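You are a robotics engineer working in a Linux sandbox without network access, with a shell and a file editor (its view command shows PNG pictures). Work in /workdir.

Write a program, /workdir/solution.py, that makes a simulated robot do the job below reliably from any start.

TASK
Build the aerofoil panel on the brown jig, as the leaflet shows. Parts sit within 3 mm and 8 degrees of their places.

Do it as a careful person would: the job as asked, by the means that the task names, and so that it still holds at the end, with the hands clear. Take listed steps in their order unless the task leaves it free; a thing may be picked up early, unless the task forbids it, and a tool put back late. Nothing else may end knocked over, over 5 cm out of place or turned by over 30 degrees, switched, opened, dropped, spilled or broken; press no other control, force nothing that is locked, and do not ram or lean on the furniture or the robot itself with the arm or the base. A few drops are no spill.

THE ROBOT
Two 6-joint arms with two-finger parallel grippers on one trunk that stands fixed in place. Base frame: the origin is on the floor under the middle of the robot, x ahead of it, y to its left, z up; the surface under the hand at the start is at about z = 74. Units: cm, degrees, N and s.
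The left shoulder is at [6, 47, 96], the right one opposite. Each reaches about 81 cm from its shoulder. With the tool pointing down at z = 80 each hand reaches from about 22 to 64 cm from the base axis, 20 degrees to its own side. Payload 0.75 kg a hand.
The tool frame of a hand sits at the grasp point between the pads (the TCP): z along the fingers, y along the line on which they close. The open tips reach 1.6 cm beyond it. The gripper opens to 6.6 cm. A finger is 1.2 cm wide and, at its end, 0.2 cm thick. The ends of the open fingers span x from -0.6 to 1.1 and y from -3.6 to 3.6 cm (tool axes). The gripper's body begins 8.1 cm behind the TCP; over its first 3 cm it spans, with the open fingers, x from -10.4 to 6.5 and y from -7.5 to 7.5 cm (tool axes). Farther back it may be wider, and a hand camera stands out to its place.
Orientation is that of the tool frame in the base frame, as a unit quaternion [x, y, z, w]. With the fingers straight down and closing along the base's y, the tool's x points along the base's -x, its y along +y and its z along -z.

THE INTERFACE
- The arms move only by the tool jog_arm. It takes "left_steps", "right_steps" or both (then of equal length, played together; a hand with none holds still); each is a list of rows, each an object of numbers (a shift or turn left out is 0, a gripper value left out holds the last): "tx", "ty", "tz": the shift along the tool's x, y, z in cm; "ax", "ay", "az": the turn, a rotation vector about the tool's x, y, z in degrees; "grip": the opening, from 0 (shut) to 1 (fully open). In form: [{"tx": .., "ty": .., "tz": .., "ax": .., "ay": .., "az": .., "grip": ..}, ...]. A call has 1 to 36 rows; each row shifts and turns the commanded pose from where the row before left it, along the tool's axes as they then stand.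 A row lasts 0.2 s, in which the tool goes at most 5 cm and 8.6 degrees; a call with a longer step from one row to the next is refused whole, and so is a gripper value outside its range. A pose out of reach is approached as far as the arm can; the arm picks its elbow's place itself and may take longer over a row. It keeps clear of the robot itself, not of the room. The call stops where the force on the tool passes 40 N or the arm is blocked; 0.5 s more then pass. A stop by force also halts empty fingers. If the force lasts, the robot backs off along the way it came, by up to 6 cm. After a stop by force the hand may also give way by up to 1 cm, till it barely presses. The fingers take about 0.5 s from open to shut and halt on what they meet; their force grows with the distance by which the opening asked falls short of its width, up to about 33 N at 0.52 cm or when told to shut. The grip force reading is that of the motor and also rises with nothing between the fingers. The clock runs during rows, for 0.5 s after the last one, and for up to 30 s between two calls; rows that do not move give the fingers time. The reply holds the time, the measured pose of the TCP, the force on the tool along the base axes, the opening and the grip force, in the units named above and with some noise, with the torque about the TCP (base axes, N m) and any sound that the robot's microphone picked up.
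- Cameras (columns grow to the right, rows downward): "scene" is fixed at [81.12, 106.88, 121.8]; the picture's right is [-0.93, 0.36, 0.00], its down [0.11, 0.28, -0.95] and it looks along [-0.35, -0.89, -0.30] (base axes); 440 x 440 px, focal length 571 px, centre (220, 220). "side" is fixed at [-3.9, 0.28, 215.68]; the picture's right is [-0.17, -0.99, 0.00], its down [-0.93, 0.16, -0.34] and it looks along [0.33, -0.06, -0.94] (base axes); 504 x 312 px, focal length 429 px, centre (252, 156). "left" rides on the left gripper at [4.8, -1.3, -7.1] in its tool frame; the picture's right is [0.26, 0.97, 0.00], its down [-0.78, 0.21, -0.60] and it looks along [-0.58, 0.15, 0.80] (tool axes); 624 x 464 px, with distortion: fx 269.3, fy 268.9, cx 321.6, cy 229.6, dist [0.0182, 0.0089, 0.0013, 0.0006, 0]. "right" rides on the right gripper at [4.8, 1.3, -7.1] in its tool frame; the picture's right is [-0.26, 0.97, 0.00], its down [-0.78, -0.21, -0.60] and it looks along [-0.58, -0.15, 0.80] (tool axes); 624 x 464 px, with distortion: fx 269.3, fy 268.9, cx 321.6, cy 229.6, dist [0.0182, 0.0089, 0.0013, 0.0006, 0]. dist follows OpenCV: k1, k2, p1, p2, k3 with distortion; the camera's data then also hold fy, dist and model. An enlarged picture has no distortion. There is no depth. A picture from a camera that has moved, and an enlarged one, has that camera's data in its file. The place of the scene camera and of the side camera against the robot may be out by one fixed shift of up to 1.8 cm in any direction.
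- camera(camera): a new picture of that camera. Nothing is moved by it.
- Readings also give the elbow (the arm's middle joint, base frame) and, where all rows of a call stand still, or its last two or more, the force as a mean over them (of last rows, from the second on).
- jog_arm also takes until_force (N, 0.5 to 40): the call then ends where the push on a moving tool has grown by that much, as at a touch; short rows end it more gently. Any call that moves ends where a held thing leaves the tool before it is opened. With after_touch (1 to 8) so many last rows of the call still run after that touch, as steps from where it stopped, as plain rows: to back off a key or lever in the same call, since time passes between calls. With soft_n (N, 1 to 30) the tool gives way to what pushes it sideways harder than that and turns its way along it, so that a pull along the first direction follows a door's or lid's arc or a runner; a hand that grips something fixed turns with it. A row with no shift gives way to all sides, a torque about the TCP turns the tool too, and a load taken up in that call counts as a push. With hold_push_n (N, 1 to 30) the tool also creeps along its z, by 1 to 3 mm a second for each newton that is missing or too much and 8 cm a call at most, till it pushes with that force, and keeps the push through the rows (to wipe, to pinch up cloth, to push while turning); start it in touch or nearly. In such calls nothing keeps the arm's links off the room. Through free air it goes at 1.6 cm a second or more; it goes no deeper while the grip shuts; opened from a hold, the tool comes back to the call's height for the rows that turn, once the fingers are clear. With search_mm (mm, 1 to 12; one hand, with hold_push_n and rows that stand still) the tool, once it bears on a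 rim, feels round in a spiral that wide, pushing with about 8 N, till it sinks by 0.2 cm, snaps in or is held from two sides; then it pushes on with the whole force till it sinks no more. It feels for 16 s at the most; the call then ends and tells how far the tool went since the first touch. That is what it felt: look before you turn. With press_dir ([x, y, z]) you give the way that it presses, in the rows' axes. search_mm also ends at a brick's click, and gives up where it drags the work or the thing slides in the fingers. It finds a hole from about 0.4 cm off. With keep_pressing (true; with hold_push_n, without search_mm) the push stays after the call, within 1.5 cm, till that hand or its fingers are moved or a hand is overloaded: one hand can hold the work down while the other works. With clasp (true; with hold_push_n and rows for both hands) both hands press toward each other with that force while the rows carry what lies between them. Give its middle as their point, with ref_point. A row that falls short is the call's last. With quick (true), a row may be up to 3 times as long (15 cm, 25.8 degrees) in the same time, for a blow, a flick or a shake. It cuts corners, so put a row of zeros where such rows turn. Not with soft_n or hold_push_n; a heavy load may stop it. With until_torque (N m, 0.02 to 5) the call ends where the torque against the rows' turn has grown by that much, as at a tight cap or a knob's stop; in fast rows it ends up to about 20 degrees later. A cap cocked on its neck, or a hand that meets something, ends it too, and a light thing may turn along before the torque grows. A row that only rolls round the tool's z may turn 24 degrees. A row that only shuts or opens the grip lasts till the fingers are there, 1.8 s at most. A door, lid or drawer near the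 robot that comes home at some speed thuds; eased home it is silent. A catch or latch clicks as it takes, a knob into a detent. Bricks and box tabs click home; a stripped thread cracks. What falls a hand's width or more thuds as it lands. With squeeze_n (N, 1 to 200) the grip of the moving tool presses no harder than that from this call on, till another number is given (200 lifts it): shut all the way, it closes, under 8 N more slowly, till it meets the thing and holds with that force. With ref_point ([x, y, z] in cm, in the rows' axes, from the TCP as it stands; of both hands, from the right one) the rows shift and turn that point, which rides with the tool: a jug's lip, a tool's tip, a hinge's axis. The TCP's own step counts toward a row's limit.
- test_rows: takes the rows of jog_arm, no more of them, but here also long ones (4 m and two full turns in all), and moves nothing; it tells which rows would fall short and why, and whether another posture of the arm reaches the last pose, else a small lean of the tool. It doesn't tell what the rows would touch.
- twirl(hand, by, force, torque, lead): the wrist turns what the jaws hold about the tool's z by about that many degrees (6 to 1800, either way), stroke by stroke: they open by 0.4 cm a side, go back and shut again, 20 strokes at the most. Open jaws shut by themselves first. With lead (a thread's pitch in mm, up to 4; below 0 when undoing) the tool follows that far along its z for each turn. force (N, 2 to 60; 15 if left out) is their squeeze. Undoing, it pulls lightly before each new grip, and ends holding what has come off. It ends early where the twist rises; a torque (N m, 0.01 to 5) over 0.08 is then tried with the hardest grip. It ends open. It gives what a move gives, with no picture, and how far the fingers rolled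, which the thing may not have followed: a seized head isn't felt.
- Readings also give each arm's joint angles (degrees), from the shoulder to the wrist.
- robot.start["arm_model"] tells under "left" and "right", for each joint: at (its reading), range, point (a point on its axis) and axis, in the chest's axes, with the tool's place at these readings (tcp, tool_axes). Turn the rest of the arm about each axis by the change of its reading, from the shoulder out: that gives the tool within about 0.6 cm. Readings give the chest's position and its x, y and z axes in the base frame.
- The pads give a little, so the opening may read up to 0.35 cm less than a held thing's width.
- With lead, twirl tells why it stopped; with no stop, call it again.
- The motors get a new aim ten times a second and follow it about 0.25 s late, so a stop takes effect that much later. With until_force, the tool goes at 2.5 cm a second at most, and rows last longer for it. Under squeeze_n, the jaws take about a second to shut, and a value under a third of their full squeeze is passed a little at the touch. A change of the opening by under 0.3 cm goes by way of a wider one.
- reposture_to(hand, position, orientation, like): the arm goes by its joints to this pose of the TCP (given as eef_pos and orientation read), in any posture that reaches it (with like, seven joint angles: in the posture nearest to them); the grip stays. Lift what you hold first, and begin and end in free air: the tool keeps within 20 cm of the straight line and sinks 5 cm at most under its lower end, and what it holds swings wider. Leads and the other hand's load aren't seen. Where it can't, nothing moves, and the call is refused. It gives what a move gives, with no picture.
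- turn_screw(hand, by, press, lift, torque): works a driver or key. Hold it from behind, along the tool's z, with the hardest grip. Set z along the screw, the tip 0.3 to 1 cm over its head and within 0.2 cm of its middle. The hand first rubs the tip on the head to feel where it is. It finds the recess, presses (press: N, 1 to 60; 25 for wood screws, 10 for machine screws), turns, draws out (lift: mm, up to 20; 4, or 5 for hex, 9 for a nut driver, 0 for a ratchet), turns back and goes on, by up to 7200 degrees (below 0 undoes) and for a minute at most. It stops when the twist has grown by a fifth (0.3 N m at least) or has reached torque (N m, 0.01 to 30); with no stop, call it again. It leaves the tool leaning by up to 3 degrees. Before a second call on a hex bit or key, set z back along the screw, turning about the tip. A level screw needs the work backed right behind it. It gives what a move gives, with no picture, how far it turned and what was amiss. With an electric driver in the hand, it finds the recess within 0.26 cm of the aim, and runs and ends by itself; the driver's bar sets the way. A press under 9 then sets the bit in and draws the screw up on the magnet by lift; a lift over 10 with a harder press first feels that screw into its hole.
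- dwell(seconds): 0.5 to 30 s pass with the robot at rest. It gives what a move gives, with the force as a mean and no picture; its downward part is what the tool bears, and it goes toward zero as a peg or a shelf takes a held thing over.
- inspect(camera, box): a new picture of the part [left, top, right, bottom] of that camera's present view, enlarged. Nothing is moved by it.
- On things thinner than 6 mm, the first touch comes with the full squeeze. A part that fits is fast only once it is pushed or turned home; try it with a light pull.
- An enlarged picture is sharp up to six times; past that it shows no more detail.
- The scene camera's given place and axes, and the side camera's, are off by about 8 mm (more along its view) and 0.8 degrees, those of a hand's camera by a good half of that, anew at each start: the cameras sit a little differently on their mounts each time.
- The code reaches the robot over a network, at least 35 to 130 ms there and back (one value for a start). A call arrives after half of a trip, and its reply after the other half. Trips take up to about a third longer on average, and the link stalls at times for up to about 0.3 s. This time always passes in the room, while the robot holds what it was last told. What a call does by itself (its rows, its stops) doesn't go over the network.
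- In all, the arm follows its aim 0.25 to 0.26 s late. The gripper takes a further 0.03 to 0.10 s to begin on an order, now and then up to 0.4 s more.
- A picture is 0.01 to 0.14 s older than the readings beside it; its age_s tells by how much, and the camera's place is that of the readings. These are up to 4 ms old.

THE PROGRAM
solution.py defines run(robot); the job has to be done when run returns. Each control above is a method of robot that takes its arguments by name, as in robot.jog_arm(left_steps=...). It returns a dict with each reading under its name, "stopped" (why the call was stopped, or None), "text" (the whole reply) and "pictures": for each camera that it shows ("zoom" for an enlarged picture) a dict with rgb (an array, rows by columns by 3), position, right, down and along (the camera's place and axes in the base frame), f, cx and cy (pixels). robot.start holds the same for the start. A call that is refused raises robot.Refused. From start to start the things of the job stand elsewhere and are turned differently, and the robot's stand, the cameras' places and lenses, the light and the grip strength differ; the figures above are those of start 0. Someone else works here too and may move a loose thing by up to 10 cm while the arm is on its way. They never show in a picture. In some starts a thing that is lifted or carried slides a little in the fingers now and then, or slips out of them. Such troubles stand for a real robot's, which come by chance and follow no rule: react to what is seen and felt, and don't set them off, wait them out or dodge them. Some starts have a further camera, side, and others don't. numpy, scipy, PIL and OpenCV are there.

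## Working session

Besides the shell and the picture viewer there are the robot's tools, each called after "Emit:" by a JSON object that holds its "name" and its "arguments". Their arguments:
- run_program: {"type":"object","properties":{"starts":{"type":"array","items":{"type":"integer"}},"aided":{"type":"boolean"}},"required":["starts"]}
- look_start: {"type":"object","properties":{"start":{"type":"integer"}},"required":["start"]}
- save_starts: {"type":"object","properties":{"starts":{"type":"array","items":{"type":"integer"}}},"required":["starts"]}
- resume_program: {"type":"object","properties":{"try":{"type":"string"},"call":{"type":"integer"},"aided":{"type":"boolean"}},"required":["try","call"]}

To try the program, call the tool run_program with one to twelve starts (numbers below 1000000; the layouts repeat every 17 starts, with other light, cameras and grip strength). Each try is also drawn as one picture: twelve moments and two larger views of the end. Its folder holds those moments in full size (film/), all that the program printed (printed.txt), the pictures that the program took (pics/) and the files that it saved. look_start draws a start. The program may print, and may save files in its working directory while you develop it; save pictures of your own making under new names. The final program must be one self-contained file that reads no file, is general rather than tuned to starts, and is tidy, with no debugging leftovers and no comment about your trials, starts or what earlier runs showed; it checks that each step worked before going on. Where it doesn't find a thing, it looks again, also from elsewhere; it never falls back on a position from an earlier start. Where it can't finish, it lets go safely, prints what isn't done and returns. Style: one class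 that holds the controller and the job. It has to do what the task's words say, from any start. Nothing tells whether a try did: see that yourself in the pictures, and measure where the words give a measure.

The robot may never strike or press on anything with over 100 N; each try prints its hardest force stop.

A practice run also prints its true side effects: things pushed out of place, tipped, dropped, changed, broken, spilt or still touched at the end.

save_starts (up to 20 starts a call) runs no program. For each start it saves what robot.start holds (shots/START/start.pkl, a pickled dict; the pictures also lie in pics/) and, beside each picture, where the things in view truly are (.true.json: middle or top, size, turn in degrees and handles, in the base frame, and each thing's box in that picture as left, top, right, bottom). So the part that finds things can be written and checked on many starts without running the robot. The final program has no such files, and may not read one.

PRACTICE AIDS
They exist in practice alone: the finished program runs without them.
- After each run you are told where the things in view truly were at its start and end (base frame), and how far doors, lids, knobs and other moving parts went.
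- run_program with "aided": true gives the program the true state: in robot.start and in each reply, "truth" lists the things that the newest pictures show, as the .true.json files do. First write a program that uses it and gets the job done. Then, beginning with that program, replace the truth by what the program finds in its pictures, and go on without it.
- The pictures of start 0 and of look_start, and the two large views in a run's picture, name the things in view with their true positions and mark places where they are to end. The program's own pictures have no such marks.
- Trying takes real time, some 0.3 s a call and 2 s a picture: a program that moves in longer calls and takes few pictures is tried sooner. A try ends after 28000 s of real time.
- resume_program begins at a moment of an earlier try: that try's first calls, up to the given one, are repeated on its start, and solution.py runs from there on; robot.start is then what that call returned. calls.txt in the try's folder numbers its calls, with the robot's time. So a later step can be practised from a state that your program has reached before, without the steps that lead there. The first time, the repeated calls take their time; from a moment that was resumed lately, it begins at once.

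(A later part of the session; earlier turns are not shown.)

```bash
cd /workdir; cat src/e_core.py
```

```text
class Failed(Exception):
    """A step did not work."""


TROUBLE = Failed, ArithmeticError, IndexError, ValueError, cv2.error      # the others come of pictures that make no sense


class PanelBuilder:
    RELAY = 12      # what a change of hands costs in a plan

    def __init__(self, robot):
        self.robot = robot
        self.right, self.left = self.arms = Arm("right", robot.start), Arm("left", robot.start)
        self.jig, self.board, self.fittings = Thing(jig()), Shape(), Shape()
        self.board.add_solid(self.jig.shape.solids[0][0])
        self.fittings.solids = self.jig.shape.solids[1:]
        self.room, self.trunk, self.leaflet = Thing(room()), Thing(trunk(), np.eye(4)), Thing(leaflet())
        self.rack, self.stand = Thing(rack()), Thing(stand())
        for arm in self.arms:
            arm.body = Thing(gripper(6.6), arm.tool())
        self.things = [self.jig, self.room, self.trunk, self.leaflet, self.rack, self.stand, self.right.body, self.left.body]
        self.kinds, self.steps, self.known_pairs = kinds(), leaflet_steps(), {}
        self.hints = []         # kinds of parts, each with a spot that is worth a closer look
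        self.failures = 0       # in the present step
        self.tried = []         # the arms and grasps that it has reached with
        self.reference = self.jig.shape
        self.random = np.random.default_rng(0)
        per_arm = [2.0] * 6 + [0.12] * 3 + [0.4] * 3 + [0.1] * 3
        self.covariance = np.diag(np.array(per_arm * 2 + [5.0, 5.0, 5.0]) ** 2)

    # ------------------------------------------------------------ calls

    def call(self, name, **arguments):
        try:
            reply = getattr(self.robot, name)(**arguments)
        except self.robot.Refused as refusal:
            raise Failed(f"a call was refused: {refusal}")
        for arm in self.arms:
            arm.update(reply)
        self.move_hands()
        return reply

    def move_hands(self):
        """Brings the places of the hands, and of what they hold, up to date."""
        for arm in self.arms:
            arm.body.shape, arm.body.place = gripper(opened(arm.width, 0)), arm.tool()
            if arm.held:
                arm.held.place = arm.tool() @ arm.hold

    def holder(self, thing):
        return next((arm for arm in self.arms if arm.held is thing), None)

    def other(self, arm):
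        return self.arms[1 - self.arms.index(arm)]

    def drive(self, arm, aims, rest=0, width=None, **options):
        """Leads an arm's aim through joint postures, a row for each, and rests for some rows."""
        tools = arm.forward(np.r_[[arm.aim], np.reshape(aims, (-1, 6)), np.zeros((0, 6))])
        steps = np.r_[log6(inv(tools[:-1]) @ tools[1:]) if len(aims) else np.zeros((0, 6)), np.zeros((rest, 6))]
        rows = [dict(zip(("tx", "ty", "tz", "ax", "ay", "az"), map(float, step))) for step in steps]
        if width is not None:
            rows[0]["grip"] = float(np.clip(width / 6.6, 0, 1))
        for first in range(0, len(rows), 36):
            reply = self.call("jog_arm", **{arm.name + "_steps": rows[first:first + 36]}, **options)
            if reply["stopped"] or "out of reach" in reply["text"]:
                arm.aim, arm.slack, arm.adrift, arm.parked = arm.q + arm.droop(arm.q), np.zeros(6), True, False
                raise Failed(f"the {arm.name} arm did not finish a move: {reply['stopped'] or 'out of reach'}")
        for aim in aims:
            arm.aim, arm.slack, arm.parked = aim, np.clip(arm.slack + aim - arm.aim, -Arm.PLAY, Arm.PLAY), False

    def pin(self, arm):
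        """Rows only shift the aim; where it is in doubt, this sets it outright, a little above the hand."""
        arm.aim, arm.slack = arm.q + arm.droop(arm.q) - [0, 1.5, 0, 0, 0, 0], -Arm.PLAY * [0, 1, 0, 0, 0, 0]
        tool = arm.forward(arm.aim)
        self.call("reposture_to", hand=arm.name, position=tool[:3, 3].tolist(), like=np.insert(arm.aim * arm.signs, 2, 0).tolist(),
                  orientation=Rotation.from_matrix(tool[:3, :3]).as_quat().tolist())
        arm.adrift = False

    @staticmethod
    def spaced(arm, corners, step=3.0, turn=6.0):
        """Postures along straight lines in the joints, close enough together to be rows."""
        path = []
        for a, b in zip(corners[:-1], corners[1:]):
            tools = arm.forward(np.linspace(a, b, 11))
            distance, angle = apart(tools[:-1], tools[1:])
            count = int(np.ceil(max(10 * distance.max() / step, 10 * angle.max() / turn, abs(b - a).max() / 8, 1e-3)))
            path.extend(np.linspace(a, b, count + 1)[1:])

    def follow(self, arm, postures, load, **options):
        """Takes the joints through postures, each aimed ahead by what its weight, a load and its friction swallow."""
        slack, last, aims = arm.slack, arm.q, []
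        for q in postures:
            slack = np.where(abs(q - last) > 0.04, Arm.PLAY * np.sign(q - last), slack)
            aims.append(q + arm.droop(q) + load + slack)
            last = np.where(abs(q - last) > 0.04, q, last)
        self.drive(arm, self.spaced(arm, [arm.aim] + aims, 4.5, 8), **options)

    def clearance(self, shape, places, skip=(), far=1.5):
        """How near a shape comes to the things at each of its places, up to far."""
        return np.min([np.full(len(places), far)] + [thing.shape.clearance(shape, inv(thing.place) @ places, far)
                                                     for thing in self.things if thing not in skip and thing.place is not None], 0)

    def free_room(self, arm, tools, width=None):
        """The clearance of a hand and of what it holds."""
        skip = (arm.held, arm.body)
        room = self.clearance(gripper(opened(arm.width if width is None else width, 0)), tools, skip)
        other = self.other(arm)
        room = np.fmin(room, elbow_room(arm, arm.joints(tools), other, other.q))
        return room if arm.held is None else np.minimum(room, self.clearance(arm.held.shape, tools @ arm.hold, skip))

    def route(self, arm, goal, width):
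        """Postures that lead a hand to a goal through free air: straight if it can be, else over a net of others."""
        nodes = np.array([arm.q, goal])
        ends = arm.tool(nodes)
        rooms = self.free_room(arm, ends, width)

        def free(postures):
            tools = arm.tool(postures)
            distance, angle = apart(ends[:, None], tools)
            return self.free_room(arm, tools, width) >= np.minimum((rooms[:, None] - 0.15 + 0.08 * distance + 0.008 * angle).min(0), 1.2)

        if rooms[1] < 0:
            raise Failed(f"there is no room for the {arm.name} hand at a pose")
        if free(self.spaced(arm, nodes, 1.5, 4)).all():
            return nodes
        back = np.array([3, 7, 12])
        drawn_back = arm.joints(np.r_[backed(ends[:, None], back), ends[:, None] @ shift(z=-back), shift(z=back) @ ends[:, None]])
        others = np.r_[drawn_back.reshape(-1, 6), [(q[0], -5, 100, 0, 80, q[5]) for q in nodes],
                       np.repeat(nodes, 15, 0) + self.random.normal(0, [5, 4, 7, 8, 8, 12], (30, 6)),
                       np.linspace(*nodes, 60) + self.random.normal([0, -8, 0, 0, 0, 0], [14, 8, 10, 10, 12, 25], (60, 6))]
        others = others[arm.room(others) > 0]
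        nodes = np.r_[nodes, others[free(others)]]
        lengths, checked = np.linalg.norm((nodes[:, None] - nodes) * [1, 1, 0.8, 0.4, 0.5, 0.3], axis=2) + 4, set()
        for _ in range(250):
            path = shortest_path(lengths, 0, 1)[1]
            if not path:
                break
            leg = next((leg for leg in zip(path[:-1], path[1:]) if leg not in checked), None)
            if leg is None:
                return nodes[path]
            checked.add(leg)
            if not free(self.spaced(arm, nodes[list(leg)], 1.5, 4)).all():
                lengths[leg] = lengths[leg[::-1]] = np.inf
        raise Failed(f"the {arm.name} arm has no free way")

    def travel(self, arm, goal, rest=2, width=None):
        if arm.adrift:
            self.pin(arm)
        arm.trim = np.eye(4)
        posture = arm.joints(goal)
        if arm.room(posture) < -2:
            raise Failed(f"a pose is out of the {arm.name} arm's reach")
        if width is not None and width < arm.width - 0.3:
            self.grip(arm, width)
        self.follow(arm, self.spaced(arm, self.route(arm, posture, width)), 0, rest=rest, width=width)
        arm.sag = arm.load()
        if arm.held:
            self.check_grip(arm)

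    def grip(self, arm, width):
        self.drive(arm, [], 1, width)

    # ------------------------------------------------------------ looking

    def look(self, arm):
        view = View(self.robot.camera(camera=arm.name)["pictures"][arm.name])
        view.arm, view.q, view.camera = arm, arm.q.copy(), arm.tool() @ arm.mount
        view.fingers, view.free = carry(inv(arm.mount), arm.body.shape.triangles), view.valid.copy()
        for triangle in view.pixel(view.fingers):
            cv2.fillConvexPoly(view.free, np.clip(triangle, -3000, 3000).astype(np.int32), 0)
        return view

    def screens(self, view, but=None):
        """The triangles of all things but one, in a camera's frame."""
        return np.concatenate([view.fingers] + [carry(inv(view.camera) @ thing.place, thing.shape.triangles) for thing in self.things
                                                if thing not in (but, view.arm.body) and thing.place is not None])

    def seat_camera(self, arm, view):
        """Finds the camera's true place on the hand from the outline of the open fingers."""
        shape, expected, nothing = fingers(arm.width), inv(arm.mount), np.zeros((0, 3, 3))
        across = np.arange(-1.4, 1.41, 0.07)
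        places = expected @ shift(*grid(across, across, np.arange(-1.6, 1.61, 0.2)))
        start = places[view.scores(view.edges(shape, expected, nothing, 6), places, 2).argmax()]
        fit = view.fit(shape, expected, doubt(0.5, 0.3), nothing, (5, 3, 2), start)
        if fit.share > 0.6:
            arm.mount = inv(fit.place)
        return fit.share > 0.6

    def calibrate(self, view, start=None):
        """Finds the jig in a picture and learns from it how the arm differs from its readings."""
        arm, first = view.arm, 15 * self.arms.index(view.arm)
        nudges = np.r_[np.zeros((1, 18)), np.eye(18) * 0.01]
        cameras = arm.calibrated(view.q, arm.errors + nudges[:, :15]) @ arm.mount
        places = inv(cameras) @ self.jig.place @ shift(nudges[:, 15], nudges[:, 16]) @ spin("z", nudges[:, 17])
        expected, J = places[0], np.zeros((6, 33))
        J[:, np.r_[first:first + 15, 30:33]] = log6(inv(expected) @ places[1:]).T / 0.01
        A = adjoint(inv(expected))
        spread = J @ self.covariance @ J.T + A @ doubt(0.04, 0.08) @ A.T
        place, left_over, share, _, count = view.fit(self.reference, expected, spread, self.screens(view, self.jig), (5, 3, 2), start)
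        if share < 0.45 or count < 40:
            return False
        gain = self.covariance @ J.T @ np.linalg.inv(spread)
        change = gain @ log6(inv(expected) @ place)
        self.covariance = self.covariance - gain @ (spread - left_over) @ gain.T
        for k, each in enumerate(self.arms):
            each.errors = each.errors + change[15 * k:15 * k + 15]
        self.jig.place = self.jig.place @ shift(*change[30:32]) @ spin("z", change[32])
        view.camera = self.jig.place @ inv(place)
        arm.trim = view.camera @ inv(arm.calibrated(view.q, arm.errors) @ arm.mount)
        self.move_hands()
        return True

    def from_above(self, view, z, x=(20, 85), y=(-70, 50), step=0.1):
        """The picture laid out on a level plane: colours, which cells the camera sees, and their places."""
        cells = np.stack(np.meshgrid(np.arange(*x, step), np.arange(*y, step), [z], indexing="ij"), -1)[:, :, 0]
        seen = carry(inv(view.camera), cells)
        pixels = view.pixel(seen)
        return np.log(view.sample(view.tone, pixels)), (view.sample(view.free, pixels) > 0) & view.inside(pixels) & (seen[..., 2] > 2), cells

    def find_jig(self, view):
        """The brown board's rough place in the room, and the jig's place in the camera's frame if its slots show."""
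        colour, seen, cells = self.from_above(view, TABLE + BOARD)
        red, green, blue = np.moveaxis(colour, 2, 0)
        warm = np.where(red > np.log(272), red - blue > 0.15, (red - blue > 0.35) & (red - green > 0.05))      # paler where the red is clipped
        brown = (seen & warm & (red - green < 0.5)).astype(np.uint8)
        brown = cv2.morphologyEx(brown, cv2.MORPH_CLOSE, np.ones((9, 9), np.uint8))
        brown = cv2.morphologyEx(brown, cv2.MORPH_OPEN, np.ones((35, 35), np.uint8))
        outlines = cv2.findContours(brown, cv2.RETR_EXTERNAL, cv2.CHAIN_APPROX_SIMPLE)[0]
        if not outlines:
            return None, None
        outline = max(outlines, key=cv2.contourArea)
        corners = cells[0, 0, :2] + 0.1 * cv2.boxPoints(cv2.minAreaRect(outline))[:, ::-1]
        short = min(corners[1] - corners[0], corners[2] - corners[1], key=np.linalg.norm)
        rough = shift(*corners.mean(0), TABLE + BOARD) @ spin("z", wrap(2 * np.degrees(np.arctan2(short[1], short[0]))) / 2)
        board = cv2.erode(cv2.fillConvexPoly(0 * brown, cv2.convexHull(outline), 1), np.ones((15, 15), np.uint8))
        dark = cv2.morphologyEx(colour[..., 0], cv2.MORPH_BLACKHAT, np.ones((15, 15), np.uint8)) > 0.35
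        _, _, stats, middles = cv2.connectedComponentsWithStats((dark & seen).astype(np.uint8) & board)
        spots = np.array([(*(cells[0, 0, :2] + 0.1 * middle[::-1]), TABLE + BOARD)
                          for middle, stat in zip(middles[1:], stats[1:]) if 25 < stat[4] < 200]).reshape(-1, 3)
        slots = np.array([(x, y, 0) for x in TABS for y in STATIONS])
        if len(spots) < 10 or cv2.contourArea(outline) < 55000:
            return rough, None
        nearest = np.linalg.norm(carry(rough, slots)[:, None] - spots, axis=2).argmin(1)
        flat = (view.project(spots[nearest]) - view.centre) / view.f
        agree = cv2.findHomography(slots[:, :2], flat, cv2.RANSAC, 2.5 / view.f)[1].ravel() > 0
        if agree.sum() < 10:
            return rough, None
        guess = inv(view.camera) @ rough
        _, turn, move = cv2.solvePnP(slots[agree], flat[agree], np.eye(3), None, cv2.Rodrigues(guess[:3, :3])[0],
                                     guess[:3, 3:].copy(), True)
        return rough, pose(move.ravel(), cv2.Rodrigues(turn)[0])

    def viewpoint(self, arm, target, distance, yaw=0, lean=0, toward=None):
        """A free pose, as near to the wanted one as can be, from which the camera sees a point past the fingers."""
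        outward = np.degrees(np.arctan2(*(target - arm.shoulder)[1::-1]))
        toward = outward if toward is None else toward
        turns, leans, towards = grid(np.arange(-180, 180, 20), np.arange(0, 56, 5), [toward, outward])
        costs = abs(turns) / 4 + abs(leans - lean) + 15 * (towards != toward)
        ahead = arm.mount[:3, 3] * [1, 0, 1] + distance * unit([-0.2, 0, 1])
        poses = pose(target) @ leaning(yaw + turns, leans, towards) @ pose(-ahead)
        good = np.nonzero(arm.room(arm.joints(poses)) > 4)[0]
        for some in np.array_split(good[np.argsort(costs[good])], 12):
            free = some[self.free_room(arm, poses[some], 6.6) > 1.4] if len(some) else some
            if len(free):
                return poses[free[0]]
        raise Failed(f"the {arm.name} arm has no view of a place")

    def park(self, arm):
        """Takes a hand out of the way; if the other hand bars it, that one goes first."""
        if not arm.parked:
            try:
                self.travel(arm, arm.home, 0)
            except Failed:
                self.travel(self.other(arm), self.other(arm).home, 0)
                self.travel(arm, arm.home, 0)
            arm.parked = True

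    def picture_of(self, arm, target, distance, *attitude):
        """A picture of a point; if the arm does not get there, it tries from a little elsewhere."""
        for change in (0, 1.5, 3):
            try:
                self.park(self.other(arm))
                spot = target + self.random.normal(size=3) * [change, change, 0]
                self.travel(arm, self.viewpoint(arm, spot, distance + change, *attitude), width=6.6)
                return self.look(arm)
            except Failed:
                self.recover()
        raise Failed(f"the {arm.name} camera does not get a view of a place")

    def sight_jig(self, arm):
        """Looks over the table, and again at whatever is brown there, till the jig shows well enough to calibrate on."""
        for y, x in zip(*grid((-5, -25, 15), (52, 40, 64))):
            target = np.array([x, y, TABLE]) if self.jig.place is None else self.jig.place[:3, 3]
            for _ in range(3):
                try:
                    view = self.picture_of(arm, target, 38)
                except Failed:
                    break
                rough, start = self.find_jig(view)
                if rough is None:
                    break
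                if start is not None:
                    self.jig.place = rough if self.jig.place is None else self.jig.place
                    if self.calibrate(view, start):
                        return
                target = rough[:3, 3] + self.random.normal(size=3) * [2, 2, 0]
        raise Failed("the jig was not found")

    def get_bearings(self):
        """Finds the jig and calibrates both arms on it."""
        for arm in self.arms:
            if not self.seat_camera(arm, View(self.robot.start["pictures"][arm.name])):
                self.park(arm)
                self.seat_camera(arm, self.look(arm))
        for arm in self.arms:
            self.sight_jig(arm)
            self.furnish()
            for y, distance, yaw, lean, toward in ((6, 26, 0, 0, 0), (12, 19, 0, 0, 0), (8, 20, 0, 25, 0), (8, 20, 40, 0, 40),
                                                   (4, 20, 80, 25, 90), (4, 20, 130, 20, 40), (8, 19, 180, 35, 0)):
                target = carry(self.jig.place, (0, y * arm.side, 0))
                self.calibrate(self.picture_of(arm, target, distance, -arm.side * yaw, lean, -arm.side * toward))
        along = self.covariance[:, 30:]
        self.covariance = self.covariance - along @ np.linalg.solve(along[30:], along.T)
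        self.furnish()

    def furnish(self):
        """Sets the room, the stand and, till it has been looked at, the leaflet by the jig."""
        self.stand.place = self.jig.place @ shift(-17.1, 0, 1.2 - BOARD)
        self.room.place, self.leaflet.place = self.jig.place, self.jig.place @ shift(12, 0, -BOARD)
```

```bash
cd /workdir; cat src/f_find.py
```

```text
    # ------------------------------------------------------------ finding the things

    def read_colours(self, view):
        """Gives a view its colours as against the table's, and marks the pixels where a loose part could show."""
        pixels = np.stack(np.meshgrid(np.arange(view.width), np.arange(view.height)), -1)
        x, y, _ = np.moveaxis(carry(inv(self.jig.place), view.ground(pixels, TABLE + 0.5)), -1, 0)
        to_camera, covered = inv(view.camera), np.zeros_like(view.free)
        view.board = view.silhouette(self.board, to_camera @ self.jig.place) > 0
        view.silhouette(self.fittings, to_camera @ self.jig.place, covered)
        for thing in self.things:
            if thing.place is not None and thing not in (self.jig, self.room, self.trunk, view.arm.body) and (thing.kind is None or thing.seat is not None):
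                view.silhouette(thing.shape, to_camera @ thing.place, covered)
        view.bench = (x > -25.5) & (x < 40) & (y > -55) & (y < 46) & (view.free > 0)
        view.open = view.bench & ~grown(covered, 3)
        colour, table = np.log(view.tone - 15), view.open & ~view.board
        if table.sum() > 4000:
            colour -= np.median(colour[table], 0)
        elif view.board.any():
            colour -= np.median(colour[view.board], 0) - [0.22, 0.02, -0.35]
        bright = colour.mean(2)
        coarse = np.where(table, np.clip(bright * 200 + 128, 0, 255), 128).astype(np.uint8)[::6, ::6]
        around = cv2.resize(cv2.medianBlur(np.ascontiguousarray(coarse), 25), bright.shape[::-1])
        view.colours = colour[..., 0] - colour[..., 2], colour[..., 0] - colour[..., 1], bright - (around - 128.0) / 200

    def refine(self, view, thing, place, spread, reaches=(4, 2)):
        """Fits a thing in a picture near a place in the room."""
        fit = view.fit(thing.shape, inv(view.camera) @ place, spread, self.screens(view, thing), reaches)
        return fit._replace(place=view.camera @ fit.place)

    def climb(self, score, places, steps, rounds=8, frame=np.eye(4)):
        """The best pose that random steps in a frame of its own, ever shorter, reach from many guesses, and its score."""
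        for k in range(rounds):
            places = places[np.argsort(-score(places))[:20]]
            moves = self.random.normal(size=(30 * len(places), 6)) * steps * 0.7 ** k
            places = np.r_[places, np.repeat(places, 30, 0) @ frame @ exp6(moves * (self.random.random(moves.shape) < 0.6)) @ inv(frame)]
        scores = score(places)
        return places[scores.argmax()], scores.max()

    def track(self, views, thing, frame, leeways, guesses=()):
        """Finds a thing near its known place or, if that fits poorly, near other guesses; a long part also along its length.

        Tells how clearly it shows, from 0 if not at all up to 2."""
        quality, share, place = self.match(views, thing, thing.place, frame, leeways)
        for guess in guesses if quality < 0.8 else ():
            other = self.match(views, thing, guess, frame, leeways)
            if other[0] + other[1] > quality + share + 0.1:
                quality, share, place = other
        if thing.kind.long and share > 0.3:
            by, gain = self.lengthwise(views, thing, place)
            if gain > 0.8 and abs(by) > 1:
                other = self.match(views, thing, place @ shift(y=by), frame, leeways[:1])
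                if other[0] + 0.1 * (gain - 1) > quality:
                    quality, share, place = other
        if share < 0.5:
            return 0.0
        thing.place = place
        return quality + share

    def lengthwise(self, views, thing, place):
        """The shift along a long part that lays it where its edges show, and over how many more cm they then do."""
        stretched, votes = Shape().add(thing.shape, np.diag([1, 2, 1, 1])), np.zeros(177)
        for view in views:
            seen_at = inv(view.camera) @ place
            points, normals, _ = view.edges(stretched, seen_at, self.screens(view, thing), 2)
            if len(points):
                pixels, further = (view.pixel(carry(seen_at, points + [0, y, 0])) for y in (0, 0.4))
                offsets, strengths = view.steps_across(pixels, normals, 2)
                found, bins = ((abs(offsets) < 1.3) & (strengths > 0.06)).any(1), np.round(points[:, 1] / 0.4).astype(int) + 88
                say = np.minimum(np.linalg.norm(further - pixels, axis=1) / 3.2, 1) ** 3      # little where it is seen end on
                votes += 0.4 * np.bincount(bins, say * (2 * found - 1), 177) / np.maximum(np.bincount(bins, minlength=177), 1)
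        shifts = 0.4 * np.arange(-44, 45)
        gains = np.convolve(votes, np.ones(89), "valid") - 0.15 * abs(shifts)
        return shifts[gains.argmax()], gains.max() - gains[44]

    def match(self, views, thing, expected, frame, leeways):
        """The quality, the share of edges found and the place of a thing that may be off an expected place, in a frame,
        by the first leeway, or, less likely, by a later one."""
        frame = inv(expected) @ frame
        sights = [(view, inv(view.camera), self.screens(view, thing)) for view in views]
        outlines = [view.edges(thing.shape, to_camera @ expected, screens, 5) for view, to_camera, screens in sights]
        if min(len(outline[0]) for outline in outlines) < 6:
            return 0.0, 0.0, expected

        def cost(places, sigmas):
            return 0.004 * ((log6(inv(expected @ frame) @ places @ frame) / sigmas) ** 2).sum(-1)

        def score(places, sigmas):
            return np.mean([view.scores(outline, inv(view.camera) @ places, 1.5)
                            for view, outline in zip(views, outlines)], 0) - cost(places, sigmas)

        def fitted(start, sigmas, handicap):
            place, spread, fits = expected, adjoint(frame) @ doubt(*sigmas) @ adjoint(frame).T, []
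            for view, to_camera, screens in sights:
                fits.append(view.fit(thing.shape, to_camera @ place, spread, screens, (4, 3, 2), to_camera @ start))
                place = start = view.camera @ fits[-1].place
                spread = fits[-1].spread
            return np.mean([fit.quality for fit in fits]) - cost(place, sigmas) - handicap, np.mean([fit.share for fit in fits]), place

        results = [fitted(expected, leeways[0], 0)]
        for k, sigmas in enumerate(np.array(leeways)):
            guesses = expected @ frame @ exp6(self.random.normal(size=(1500 + 3000 * k, 6)) * sigmas * 1.3) @ inv(frame)
            scores = score(guesses, sigmas)
            for _ in range(1 + 3 * k):
                close = np.linalg.norm(log6(inv(guesses[scores.argmax()] @ frame) @ guesses @ frame) / leeways[0] * (sigmas > leeways[0]), axis=1) < 1.5
                start = self.climb(lambda places: score(places, sigmas), guesses[close], np.array(leeways[0]) / 2, 2, frame)[0]
                results.append(fitted(start, sigmas, 0.02 + 0.04 * k))
                scores[close] = -np.inf
        return max(results, key=lambda result: result[0])

    @staticmethod
    def contrast(views, masks, inside, outside, known=None):
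        """A score for poses: how much more of the masks lies under some points than under others, as far as is known."""
        images = [np.dstack([cv2.GaussianBlur((mask & (seen > 0)).astype(np.float32), (0, 0), 1.0), seen])
                  for mask, seen in zip(masks, known or [view.free for view in views])]

        def share(places, points):
            hits, seen = np.moveaxis(sum(view.sample(image, view.pixel(carry(inv(view.camera) @ places, points)))
                                         for view, image in zip(views, images)).sum(1), -1, 0)
            return hits / (seen + 0.1 * len(points))

        return lambda places: share(places, inside) - sum(share(places, points) for points in outside) / len(outside)

    def find_leaflet(self, views):
        """Finds the leaflet by the step from table to paper along its foot and its sides."""
        def rim(offsets):
            u, d = grid(np.linspace(0, 1, 12), offsets)
            up, across = np.r_[d, 1 + 8 * u, 1 + 8 * u], np.r_[40 * u - 20, d - 21, 21 - d]
            return np.c_[up / 2, across, 0.45 + up * 0.87]

        paper = [abs(view.colours[0]) + 0.3 * np.maximum(view.colours[2], 0) > 0.06 for view in views]
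        x, y, yaw = grid(np.arange(10, 26.0), np.arange(-10, 11, 2), np.arange(-12, 13, 3))
        self.leaflet.place, _ = self.climb(self.contrast(views, paper, rim([0.25, 0.8, 1.6]), [rim([-0.25, -0.8, -1.6])]),
                                           self.jig.place @ shift(x, y, -BOARD) @ spin("z", yaw), [0.6, 1.2, 0, 0, 0, 2])

    def find_rack(self, views):
        """Finds the rack by the edges of the ribs in it, and tells the dark end ribs from the others."""
        plywood, lanes = self.kinds["plywood rib"], shift(y=2.6 * (np.arange(8) - 3.5))
        full = Shape().add(self.rack.shape, np.eye(4))
        for lane in lanes:
            full.add(plywood.shape, lane)
        place = self.jig.place @ shift(-1.5, 33, 1.6 - BOARD)
        for size in (1.0, 0.3):
            outlines = [view.edges(full, inv(view.camera) @ place, view.fingers, 14) for view in views]
            x, y, yaw = size * np.array(grid(np.arange(-4, 4.1, 0.8), np.arange(-4, 4.1, 0.4), np.arange(-6, 7, 3)))
            place, _ = self.climb(lambda places: sum(view.scores(outline, inv(view.camera) @ places, 1.2 + size)
                                                     for view, outline in zip(views, outlines)),
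                                  place @ shift(x, y) @ spin("z", yaw), size * np.array([0.4, 0.2, 0.1, 0, 0, 1.5]), 5)
        shares = []
        for view in views:
            place, _, share, _, _ = self.refine(view, Thing(full), place, doubt(0.2, 0.2, 0.1, 0.2, 0.2, 0.5))
            shares.append(share)
        if max(shares) < 0.45:
            return False
        self.rack.place, view = place, views[-1]
        face = [(x, 0.25 * np.sign((inv(place) @ view.camera)[1, 3]), z) for x, z in ((-5, 2.1), (-4.4, 2.1), (-2, 2.1), (-1, 2.05), (0.5, 1.9))]
        warmth = np.median(view.sample(view.colours[0], view.project(carry(place @ lanes, face))), 1)
        for lane, rank in zip(lanes, warmth.argsort().argsort()):
            kind = self.kinds["end rib"] if rank < 2 else plywood
            self.things.append(Thing(kind.shape, place @ lane, kind))
        return True

    def find_bars(self, views, kind, count):
        """Notes up to so many more long parts of a kind that show in some pictures."""
        masks = [closed(kind.colour(*view.colours), 3) & view.open & ~grown(view.board, 13) for view in views]
        along = np.linspace(-17.2, 17.2, 40)
        axis = np.c_[0 * along, along, 0 * along]
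        ends = [np.array([(0, end * y, 0) for y in (17.9, 18.3, 18.8, 19.5, 20.5, 22, 23.5)]) for end in (-1, 1)]

        def outside(heights, low, high):
            return np.maximum(TABLE + low - heights, 0) + 0.05 * np.maximum(heights - TABLE - high, 0)

        for _ in range(count):
            for view, mask in zip(views, masks):
                for known in self.things:
                    if known.kind and known.kind.long:
                        mask &= ~grown(view.silhouette(known.shape, inv(view.camera) @ known.place), 7)
            spots = np.concatenate([view.ground(np.argwhere(mask)[:, ::-1], TABLE + 1) for view, mask in zip(views, masks)])
            if len(spots) < 300:
                break
            a, b = spots[self.random.integers(len(spots), size=(2, 10000))]
            guesses = (pose(a) @ spin("z", np.degrees(np.arctan2(*(b - a).T[1::-1])) % 180 - 90)
                       @ shift(0, self.random.uniform(-12, 12, len(a)), self.random.uniform(-0.6, 0.6, len(a))))
            score = self.contrast(views, masks, axis, [axis[::2] + [0.9, 0, 0], axis[::2] - [0.9, 0, 0], *ends])
            for _ in range(2):
                place, merit = self.climb(lambda places: score(places) - outside(carry(places, axis[[0, -1]])[..., 2], 0.3, 1.8).sum(1),
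                                          guesses, [0.3, 2, 0.4, 1.5, 0, 1])
                guesses = place @ shift(*grid([-0.3, 0, 0.3], np.arange(-15, 15, 0.2), [-0.6, 0, 0.6]))
            if merit < 0.45:
                break
            thing, spread = Thing(kind.shape, place, kind), doubt(0.2, 0.4, 0.4, 1.2, 12 * (kind.name == "spruce spar") + 0.1, 0.5)
            for view in views:
                thing.place, spread, share, _, _ = self.refine(view, thing, thing.place, spread + doubt(0.06, 0.1))
                thing.merit = max(thing.merit, merit + share)
            self.note(thing)

    def stray(self, view, kind):
        """For each pixel whether it speaks for an unknown part of a kind (1), against one (-1), or hardly at all."""
        covered = np.zeros_like(view.free)
        for thing in self.things:
            if thing.kind or thing in (self.leaflet, self.other(view.arm).body):
                view.silhouette(thing.shape, inv(view.camera) @ thing.place, covered)
        warm, _, bright = view.colours
        known, bare = view.bench & ~grown(covered, 5), grown(view.board, 5) & (abs(warm - 0.55) < 0.25) & (bright < 0.12)
        mask = kind.colour(*view.colours) & known & ~(bare & kind.long)
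        return np.where(closed(~closed(~mask, 3), 3), 1, np.where(known, -1, -0.1)).astype(np.float32)

    def stray_spot(self, view, kind):
        """Where the largest patch lies that may be a part of a kind, if it is large enough."""
        mask = ~closed(self.stray(view, kind) < 1, 5)
        labels = cv2.connectedComponents(grown(mask, 15).astype(np.uint8))[1] * mask
        if mask.any():
            pixels = np.argwhere(labels == np.bincount(labels[mask]).argmax())[:, ::-1]
            spot = view.ground(pixels.mean(0), TABLE + 2)
            distance = np.linalg.norm(spot - view.camera[:3, 3])
            if len(pixels) * (distance / view.f) ** 2 > 0.1 * kind.sizes[1] * kind.sizes[2] and distance < 40:
                return spot
        return None

    def find_fallen(self, views, kind):
        """Notes a part that lies anyhow, on or against other things, from pictures of several sides."""
        signs = [self.stray(view, kind) for view in views]
        points, normals = kind.shape.surface(200, self.random)
        middle, half = points.mean(0), np.ptp(kind.shape.cloud, axis=0) / 2
        spots = [view.ground(self.random.choice(np.argwhere(sign > 0)[:, ::-1], 8000), TABLE + self.random.uniform(0, 8, (8000, 1)))
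                 for view, sign in zip(views, signs) if sign.max() > 0]
        if len(spots) < 2:
            return
        spots = np.concatenate(spots)
        support = sum(view.sample(sign, view.project(spots)) for view, sign in zip(views, signs))
        a, b = spots[np.argsort(-support)[self.random.integers(2000, size=(2, 12000))]]
        along = pose(a) @ spin("z", np.degrees(np.arctan2(*(b - a).T[1::-1]))) @ spin("y", -np.degrees(np.arcsin(unit(b - a)[:, 2])))
        guesses = (along @ spin("x", self.random.uniform(0, 360, len(a))) @ spin("z", 90 * kind.long)
                   @ pose(-middle - 0.8 * (self.random.choice(points, len(a)) - middle)))

        def score(places, blur):
            total = 0
            for view, sign in zip(views, signs):
                seen_at = inv(view.camera) @ places
                seen = carry(seen_at, points)
                facing = abs((normals @ np.swapaxes(seen_at[:, :3, :3], 1, 2) * unit(seen)).sum(2))
                total += 2 * (facing * view.sample(cv2.GaussianBlur(sign, (0, 0), blur), view.pixel(seen))).mean(1) / len(views)
            return total + np.minimum(carry(places, points)[..., 2].min(1) - TABLE + 0.2, 0) / 2

        steps = np.r_[0.12 * np.maximum(half, 3), 35 / np.maximum(np.maximum(half[[1, 0, 0]], half[[2, 2, 1]]), 1.5)]
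        place, _ = self.climb(lambda places: score(places, 3), guesses, steps, 5, pose(middle))
        found = []
        for flip, roll in zip(*grid((0, 180), range(0, 360, 45))):
            turn = spin("y" if kind.long else "x", roll) @ spin("z", flip)
            start, merit = self.climb(lambda places: score(places, 1), (place @ pose(middle) @ turn @ pose(-middle))[None], steps, 6, pose(middle))
            found.append((merit, Thing(kind.shape, start, kind)))
        found = sorted(found, key=lambda each: -each[0])[:5]
        for merit, thing in found:
            clarity = self.track(views, thing, thing.place @ pose(middle), [steps / 3])
            thing.merit, thing.askew = clarity + 0.5 * merit, True
        self.note(max((thing for _, thing in found), key=lambda thing: thing.merit))

    @staticmethod
    def lying(place, slack=1.0):
        """The covariance, in its own frame, of a part that lies on a level surface."""
        A = adjoint(inv(pose(R=place[:3, :3])))
        return A @ doubt(0.4 * slack, 0.4 * slack, 0.2, 0.6, 0.6, 6 * slack) @ A.T

    def blobs(self, view, kind):
        """The patches of a kind's colour that are about its size: where each lies, and its mask."""
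        mask = (kind.colour(*view.colours) & view.open).astype(np.uint8)
        mask = cv2.morphologyEx(mask, cv2.MORPH_OPEN, np.ones((3, 3), np.uint8))
        if kind.white is not None:
            near = cv2.distanceTransform(1 - mask, cv2.DIST_L2, 3) < 1.7 * view.f / (view.camera[2, 3] - TABLE)
            mask[near & view.open & ((view.colours[2] > 0.22) | (view.colours[0] < -0.35))] = 1
        mask = cv2.morphologyEx(mask, cv2.MORPH_CLOSE, np.ones((7, 7), np.uint8))
        for outline in cv2.findContours(mask, cv2.RETR_EXTERNAL, cv2.CHAIN_APPROX_NONE)[0]:
            outline = cv2.convexHull(outline)
            pixel = outline[:, 0].astype(float).mean(0)
            middle = view.ground(pixel, TABLE + 1.3)
            rays = unit(view.ground(outline[:, 0], TABLE) - view.camera[:3, 3]) * np.linalg.norm(middle - view.camera[:3, 3])
            area = np.linalg.norm(np.cross(rays - rays.mean(0), np.roll(rays, 1, 0) - rays.mean(0)).sum(0)) / 2
            if 0.18 < area / (kind.sizes[1] * kind.sizes[2]) < 1.9:
                yield middle, cv2.fillConvexPoly(np.zeros_like(mask), outline, 1)

    def explain(self, view, thing, mask):
        """The merit of the resting pose of a part that best fills a patch, and that pose. One like its last has a head start."""
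        left, top, width, height = cv2.boundingRect(mask)
        margin = max(width, height) // 2 + 4
        window = np.s_[max(top - margin, 0):top + height + margin, max(left - margin, 0):left + width + margin]
        corner, patch = (window[1].start, window[0].start), mask[window] > 0
        rows, columns = np.nonzero(patch)
        centre, to_camera = np.array([columns.mean(), rows.mean()]) + corner, inv(view.camera)

        def familiar(place):
            return 0 if thing.place is None else 0.1 * (apart(place, thing.place @ thing.kind.turns)[1].min() < 25)

        def drawn(place, floor):
            known = patch | view.open[window] & ~(view.board[window] & (floor == TABLE))
            return (view.silhouette(thing.shape, to_camera @ place, np.zeros(patch.shape, np.uint8), corner) > 0) & known

        def overlap(place, floor):
            own = drawn(place, floor)
            return (own & patch).sum() / (patch.sum() + 0.5 * (own & ~patch).sum()) + whiteness(place) + familiar(place)

        def whiteness(place):
            if thing.kind.white is None:
                return 0
            return 0.4 * np.clip(4 * view.sample(view.colours[2], view.project(carry(place, thing.kind.white))) + 0.4, 0, 1).mean() - 0.1

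        def lies_there(place, floor):
            gaps = self.board.gap(carry(inv(self.jig.place) @ shift(z=-0.8 * (floor > TABLE)) @ place, thing.shape.cloud), 1)
            return gaps.min() > -0.5 if floor == TABLE else (gaps < 0).sum() > 0.1 * len(gaps)

        guesses = []
        for floor in (TABLE, TABLE + BOARD):
            edge = (abs(carry(inv(self.jig.place), view.ground(centre, floor + 1))[:2]) - (9.5, 19)).max()
            for k, rest in enumerate(thing.kind.rests if (edge > -2 if floor == TABLE else edge < 0.5) else []):
                half = carry(rest, thing.shape.solids[0][0])[:, 2].mean()
                middle = view.ground(centre, floor + half)
                for yaw in range(0, 360, 15):
                    place = shift(*middle[:2], floor) @ spin("z", yaw) @ rest
                    rows, columns = np.nonzero(drawn(place, floor))
                    if len(rows):
                        place = pose(middle - view.ground(np.array([columns.mean(), rows.mean()]) + corner, floor + half)) @ place
                        if edge > 4 or lies_there(place, floor):
                            guesses.append((overlap(place, floor) + 0.05 * (k == 0), k, floor, place))
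        results = []
        for _, k, floor, place in sorted(guesses, key=lambda guess: -guess[0]):
            if len(results) < 6 and all(apart(place, other @ thing.kind.turns)[1].min() > 25 for _, other in results):
                place, _, share, _, found = self.refine(view, thing, place, self.lying(place), (6, 3, 2))
                results.append((overlap(place, floor) + share + 0.02 * found / np.sqrt(patch.sum()) + 0.08 * (k == 0), place))
        return max(results, key=lambda result: result[0], default=(0, None))

    def note(self, thing):
        """Enters a loose part that was seen well enough, unless a better sighting has its place."""
        rivals = [other for other in self.things if other.kind and self.overlap(thing, other)]
        if thing.merit > 1.5 and all(other.seat is None and not self.holder(other) and other.merit < thing.merit for other in rivals):
            self.things = [other for other in self.things if other not in rivals] + [thing]

    @staticmethod
    def overlap(one, other):
        return other.shape.gap(carry(inv(other.place) @ one.place, one.shape.cloud * 0.6 + one.shape.cloud.mean(0) * 0.4), 0.3).mean() < 0.2

    def scan(self, view, among=None):
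        """Notes the small parts that a picture shows, and the spots that only look like one."""
        for kind in among or [self.kinds[name] for name in ("foam block", "tray", "servo", "pitot block")]:
            for middle, mask in self.blobs(view, kind):
                thing = Thing(kind.shape, None, kind)
                if np.linalg.norm(middle - view.camera[:3, 3]) < 46:
                    thing.merit, thing.place = self.explain(view, thing, mask)
                if thing.merit > 1.6:
                    self.note(thing)
                else:
                    self.hints.append((kind, middle))

    def forget(self, thing):
        self.things = [other for other in self.things if other is not thing]
        self.hints.append((thing.kind, thing.place[:3, 3]))

    def find_again(self, view, thing):
        """Measures a loose part from close by, by its colour or else by its edges; if it is gone, it is forgotten."""
        before, kind = thing.place, thing.kind
        self.read_colours(view)
        by_edges = kind.slender or thing.askew
        for middle, mask in () if by_edges else self.blobs(view, kind):
            if np.linalg.norm(middle - before[:3, 3]) < 3.5:
                merit, place = self.explain(view, thing, mask)
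                if merit > 1.5:
                    thing.merit, thing.place = merit, min(place @ kind.turns, key=lambda each: apart(each, before)[1])
                    return
        leeway = [0.25, 0.25, 0.25, 1.5, 6 if kind.name == "spruce spar" else 1, 1]
        if self.track([view], thing, before, [leeway]) <= (0 if by_edges else 1.7):
            self.forget(thing)
            if not kind.slender:
                self.scan(view, [kind])
            raise Failed(f"a {kind.name} is not where it was")
```

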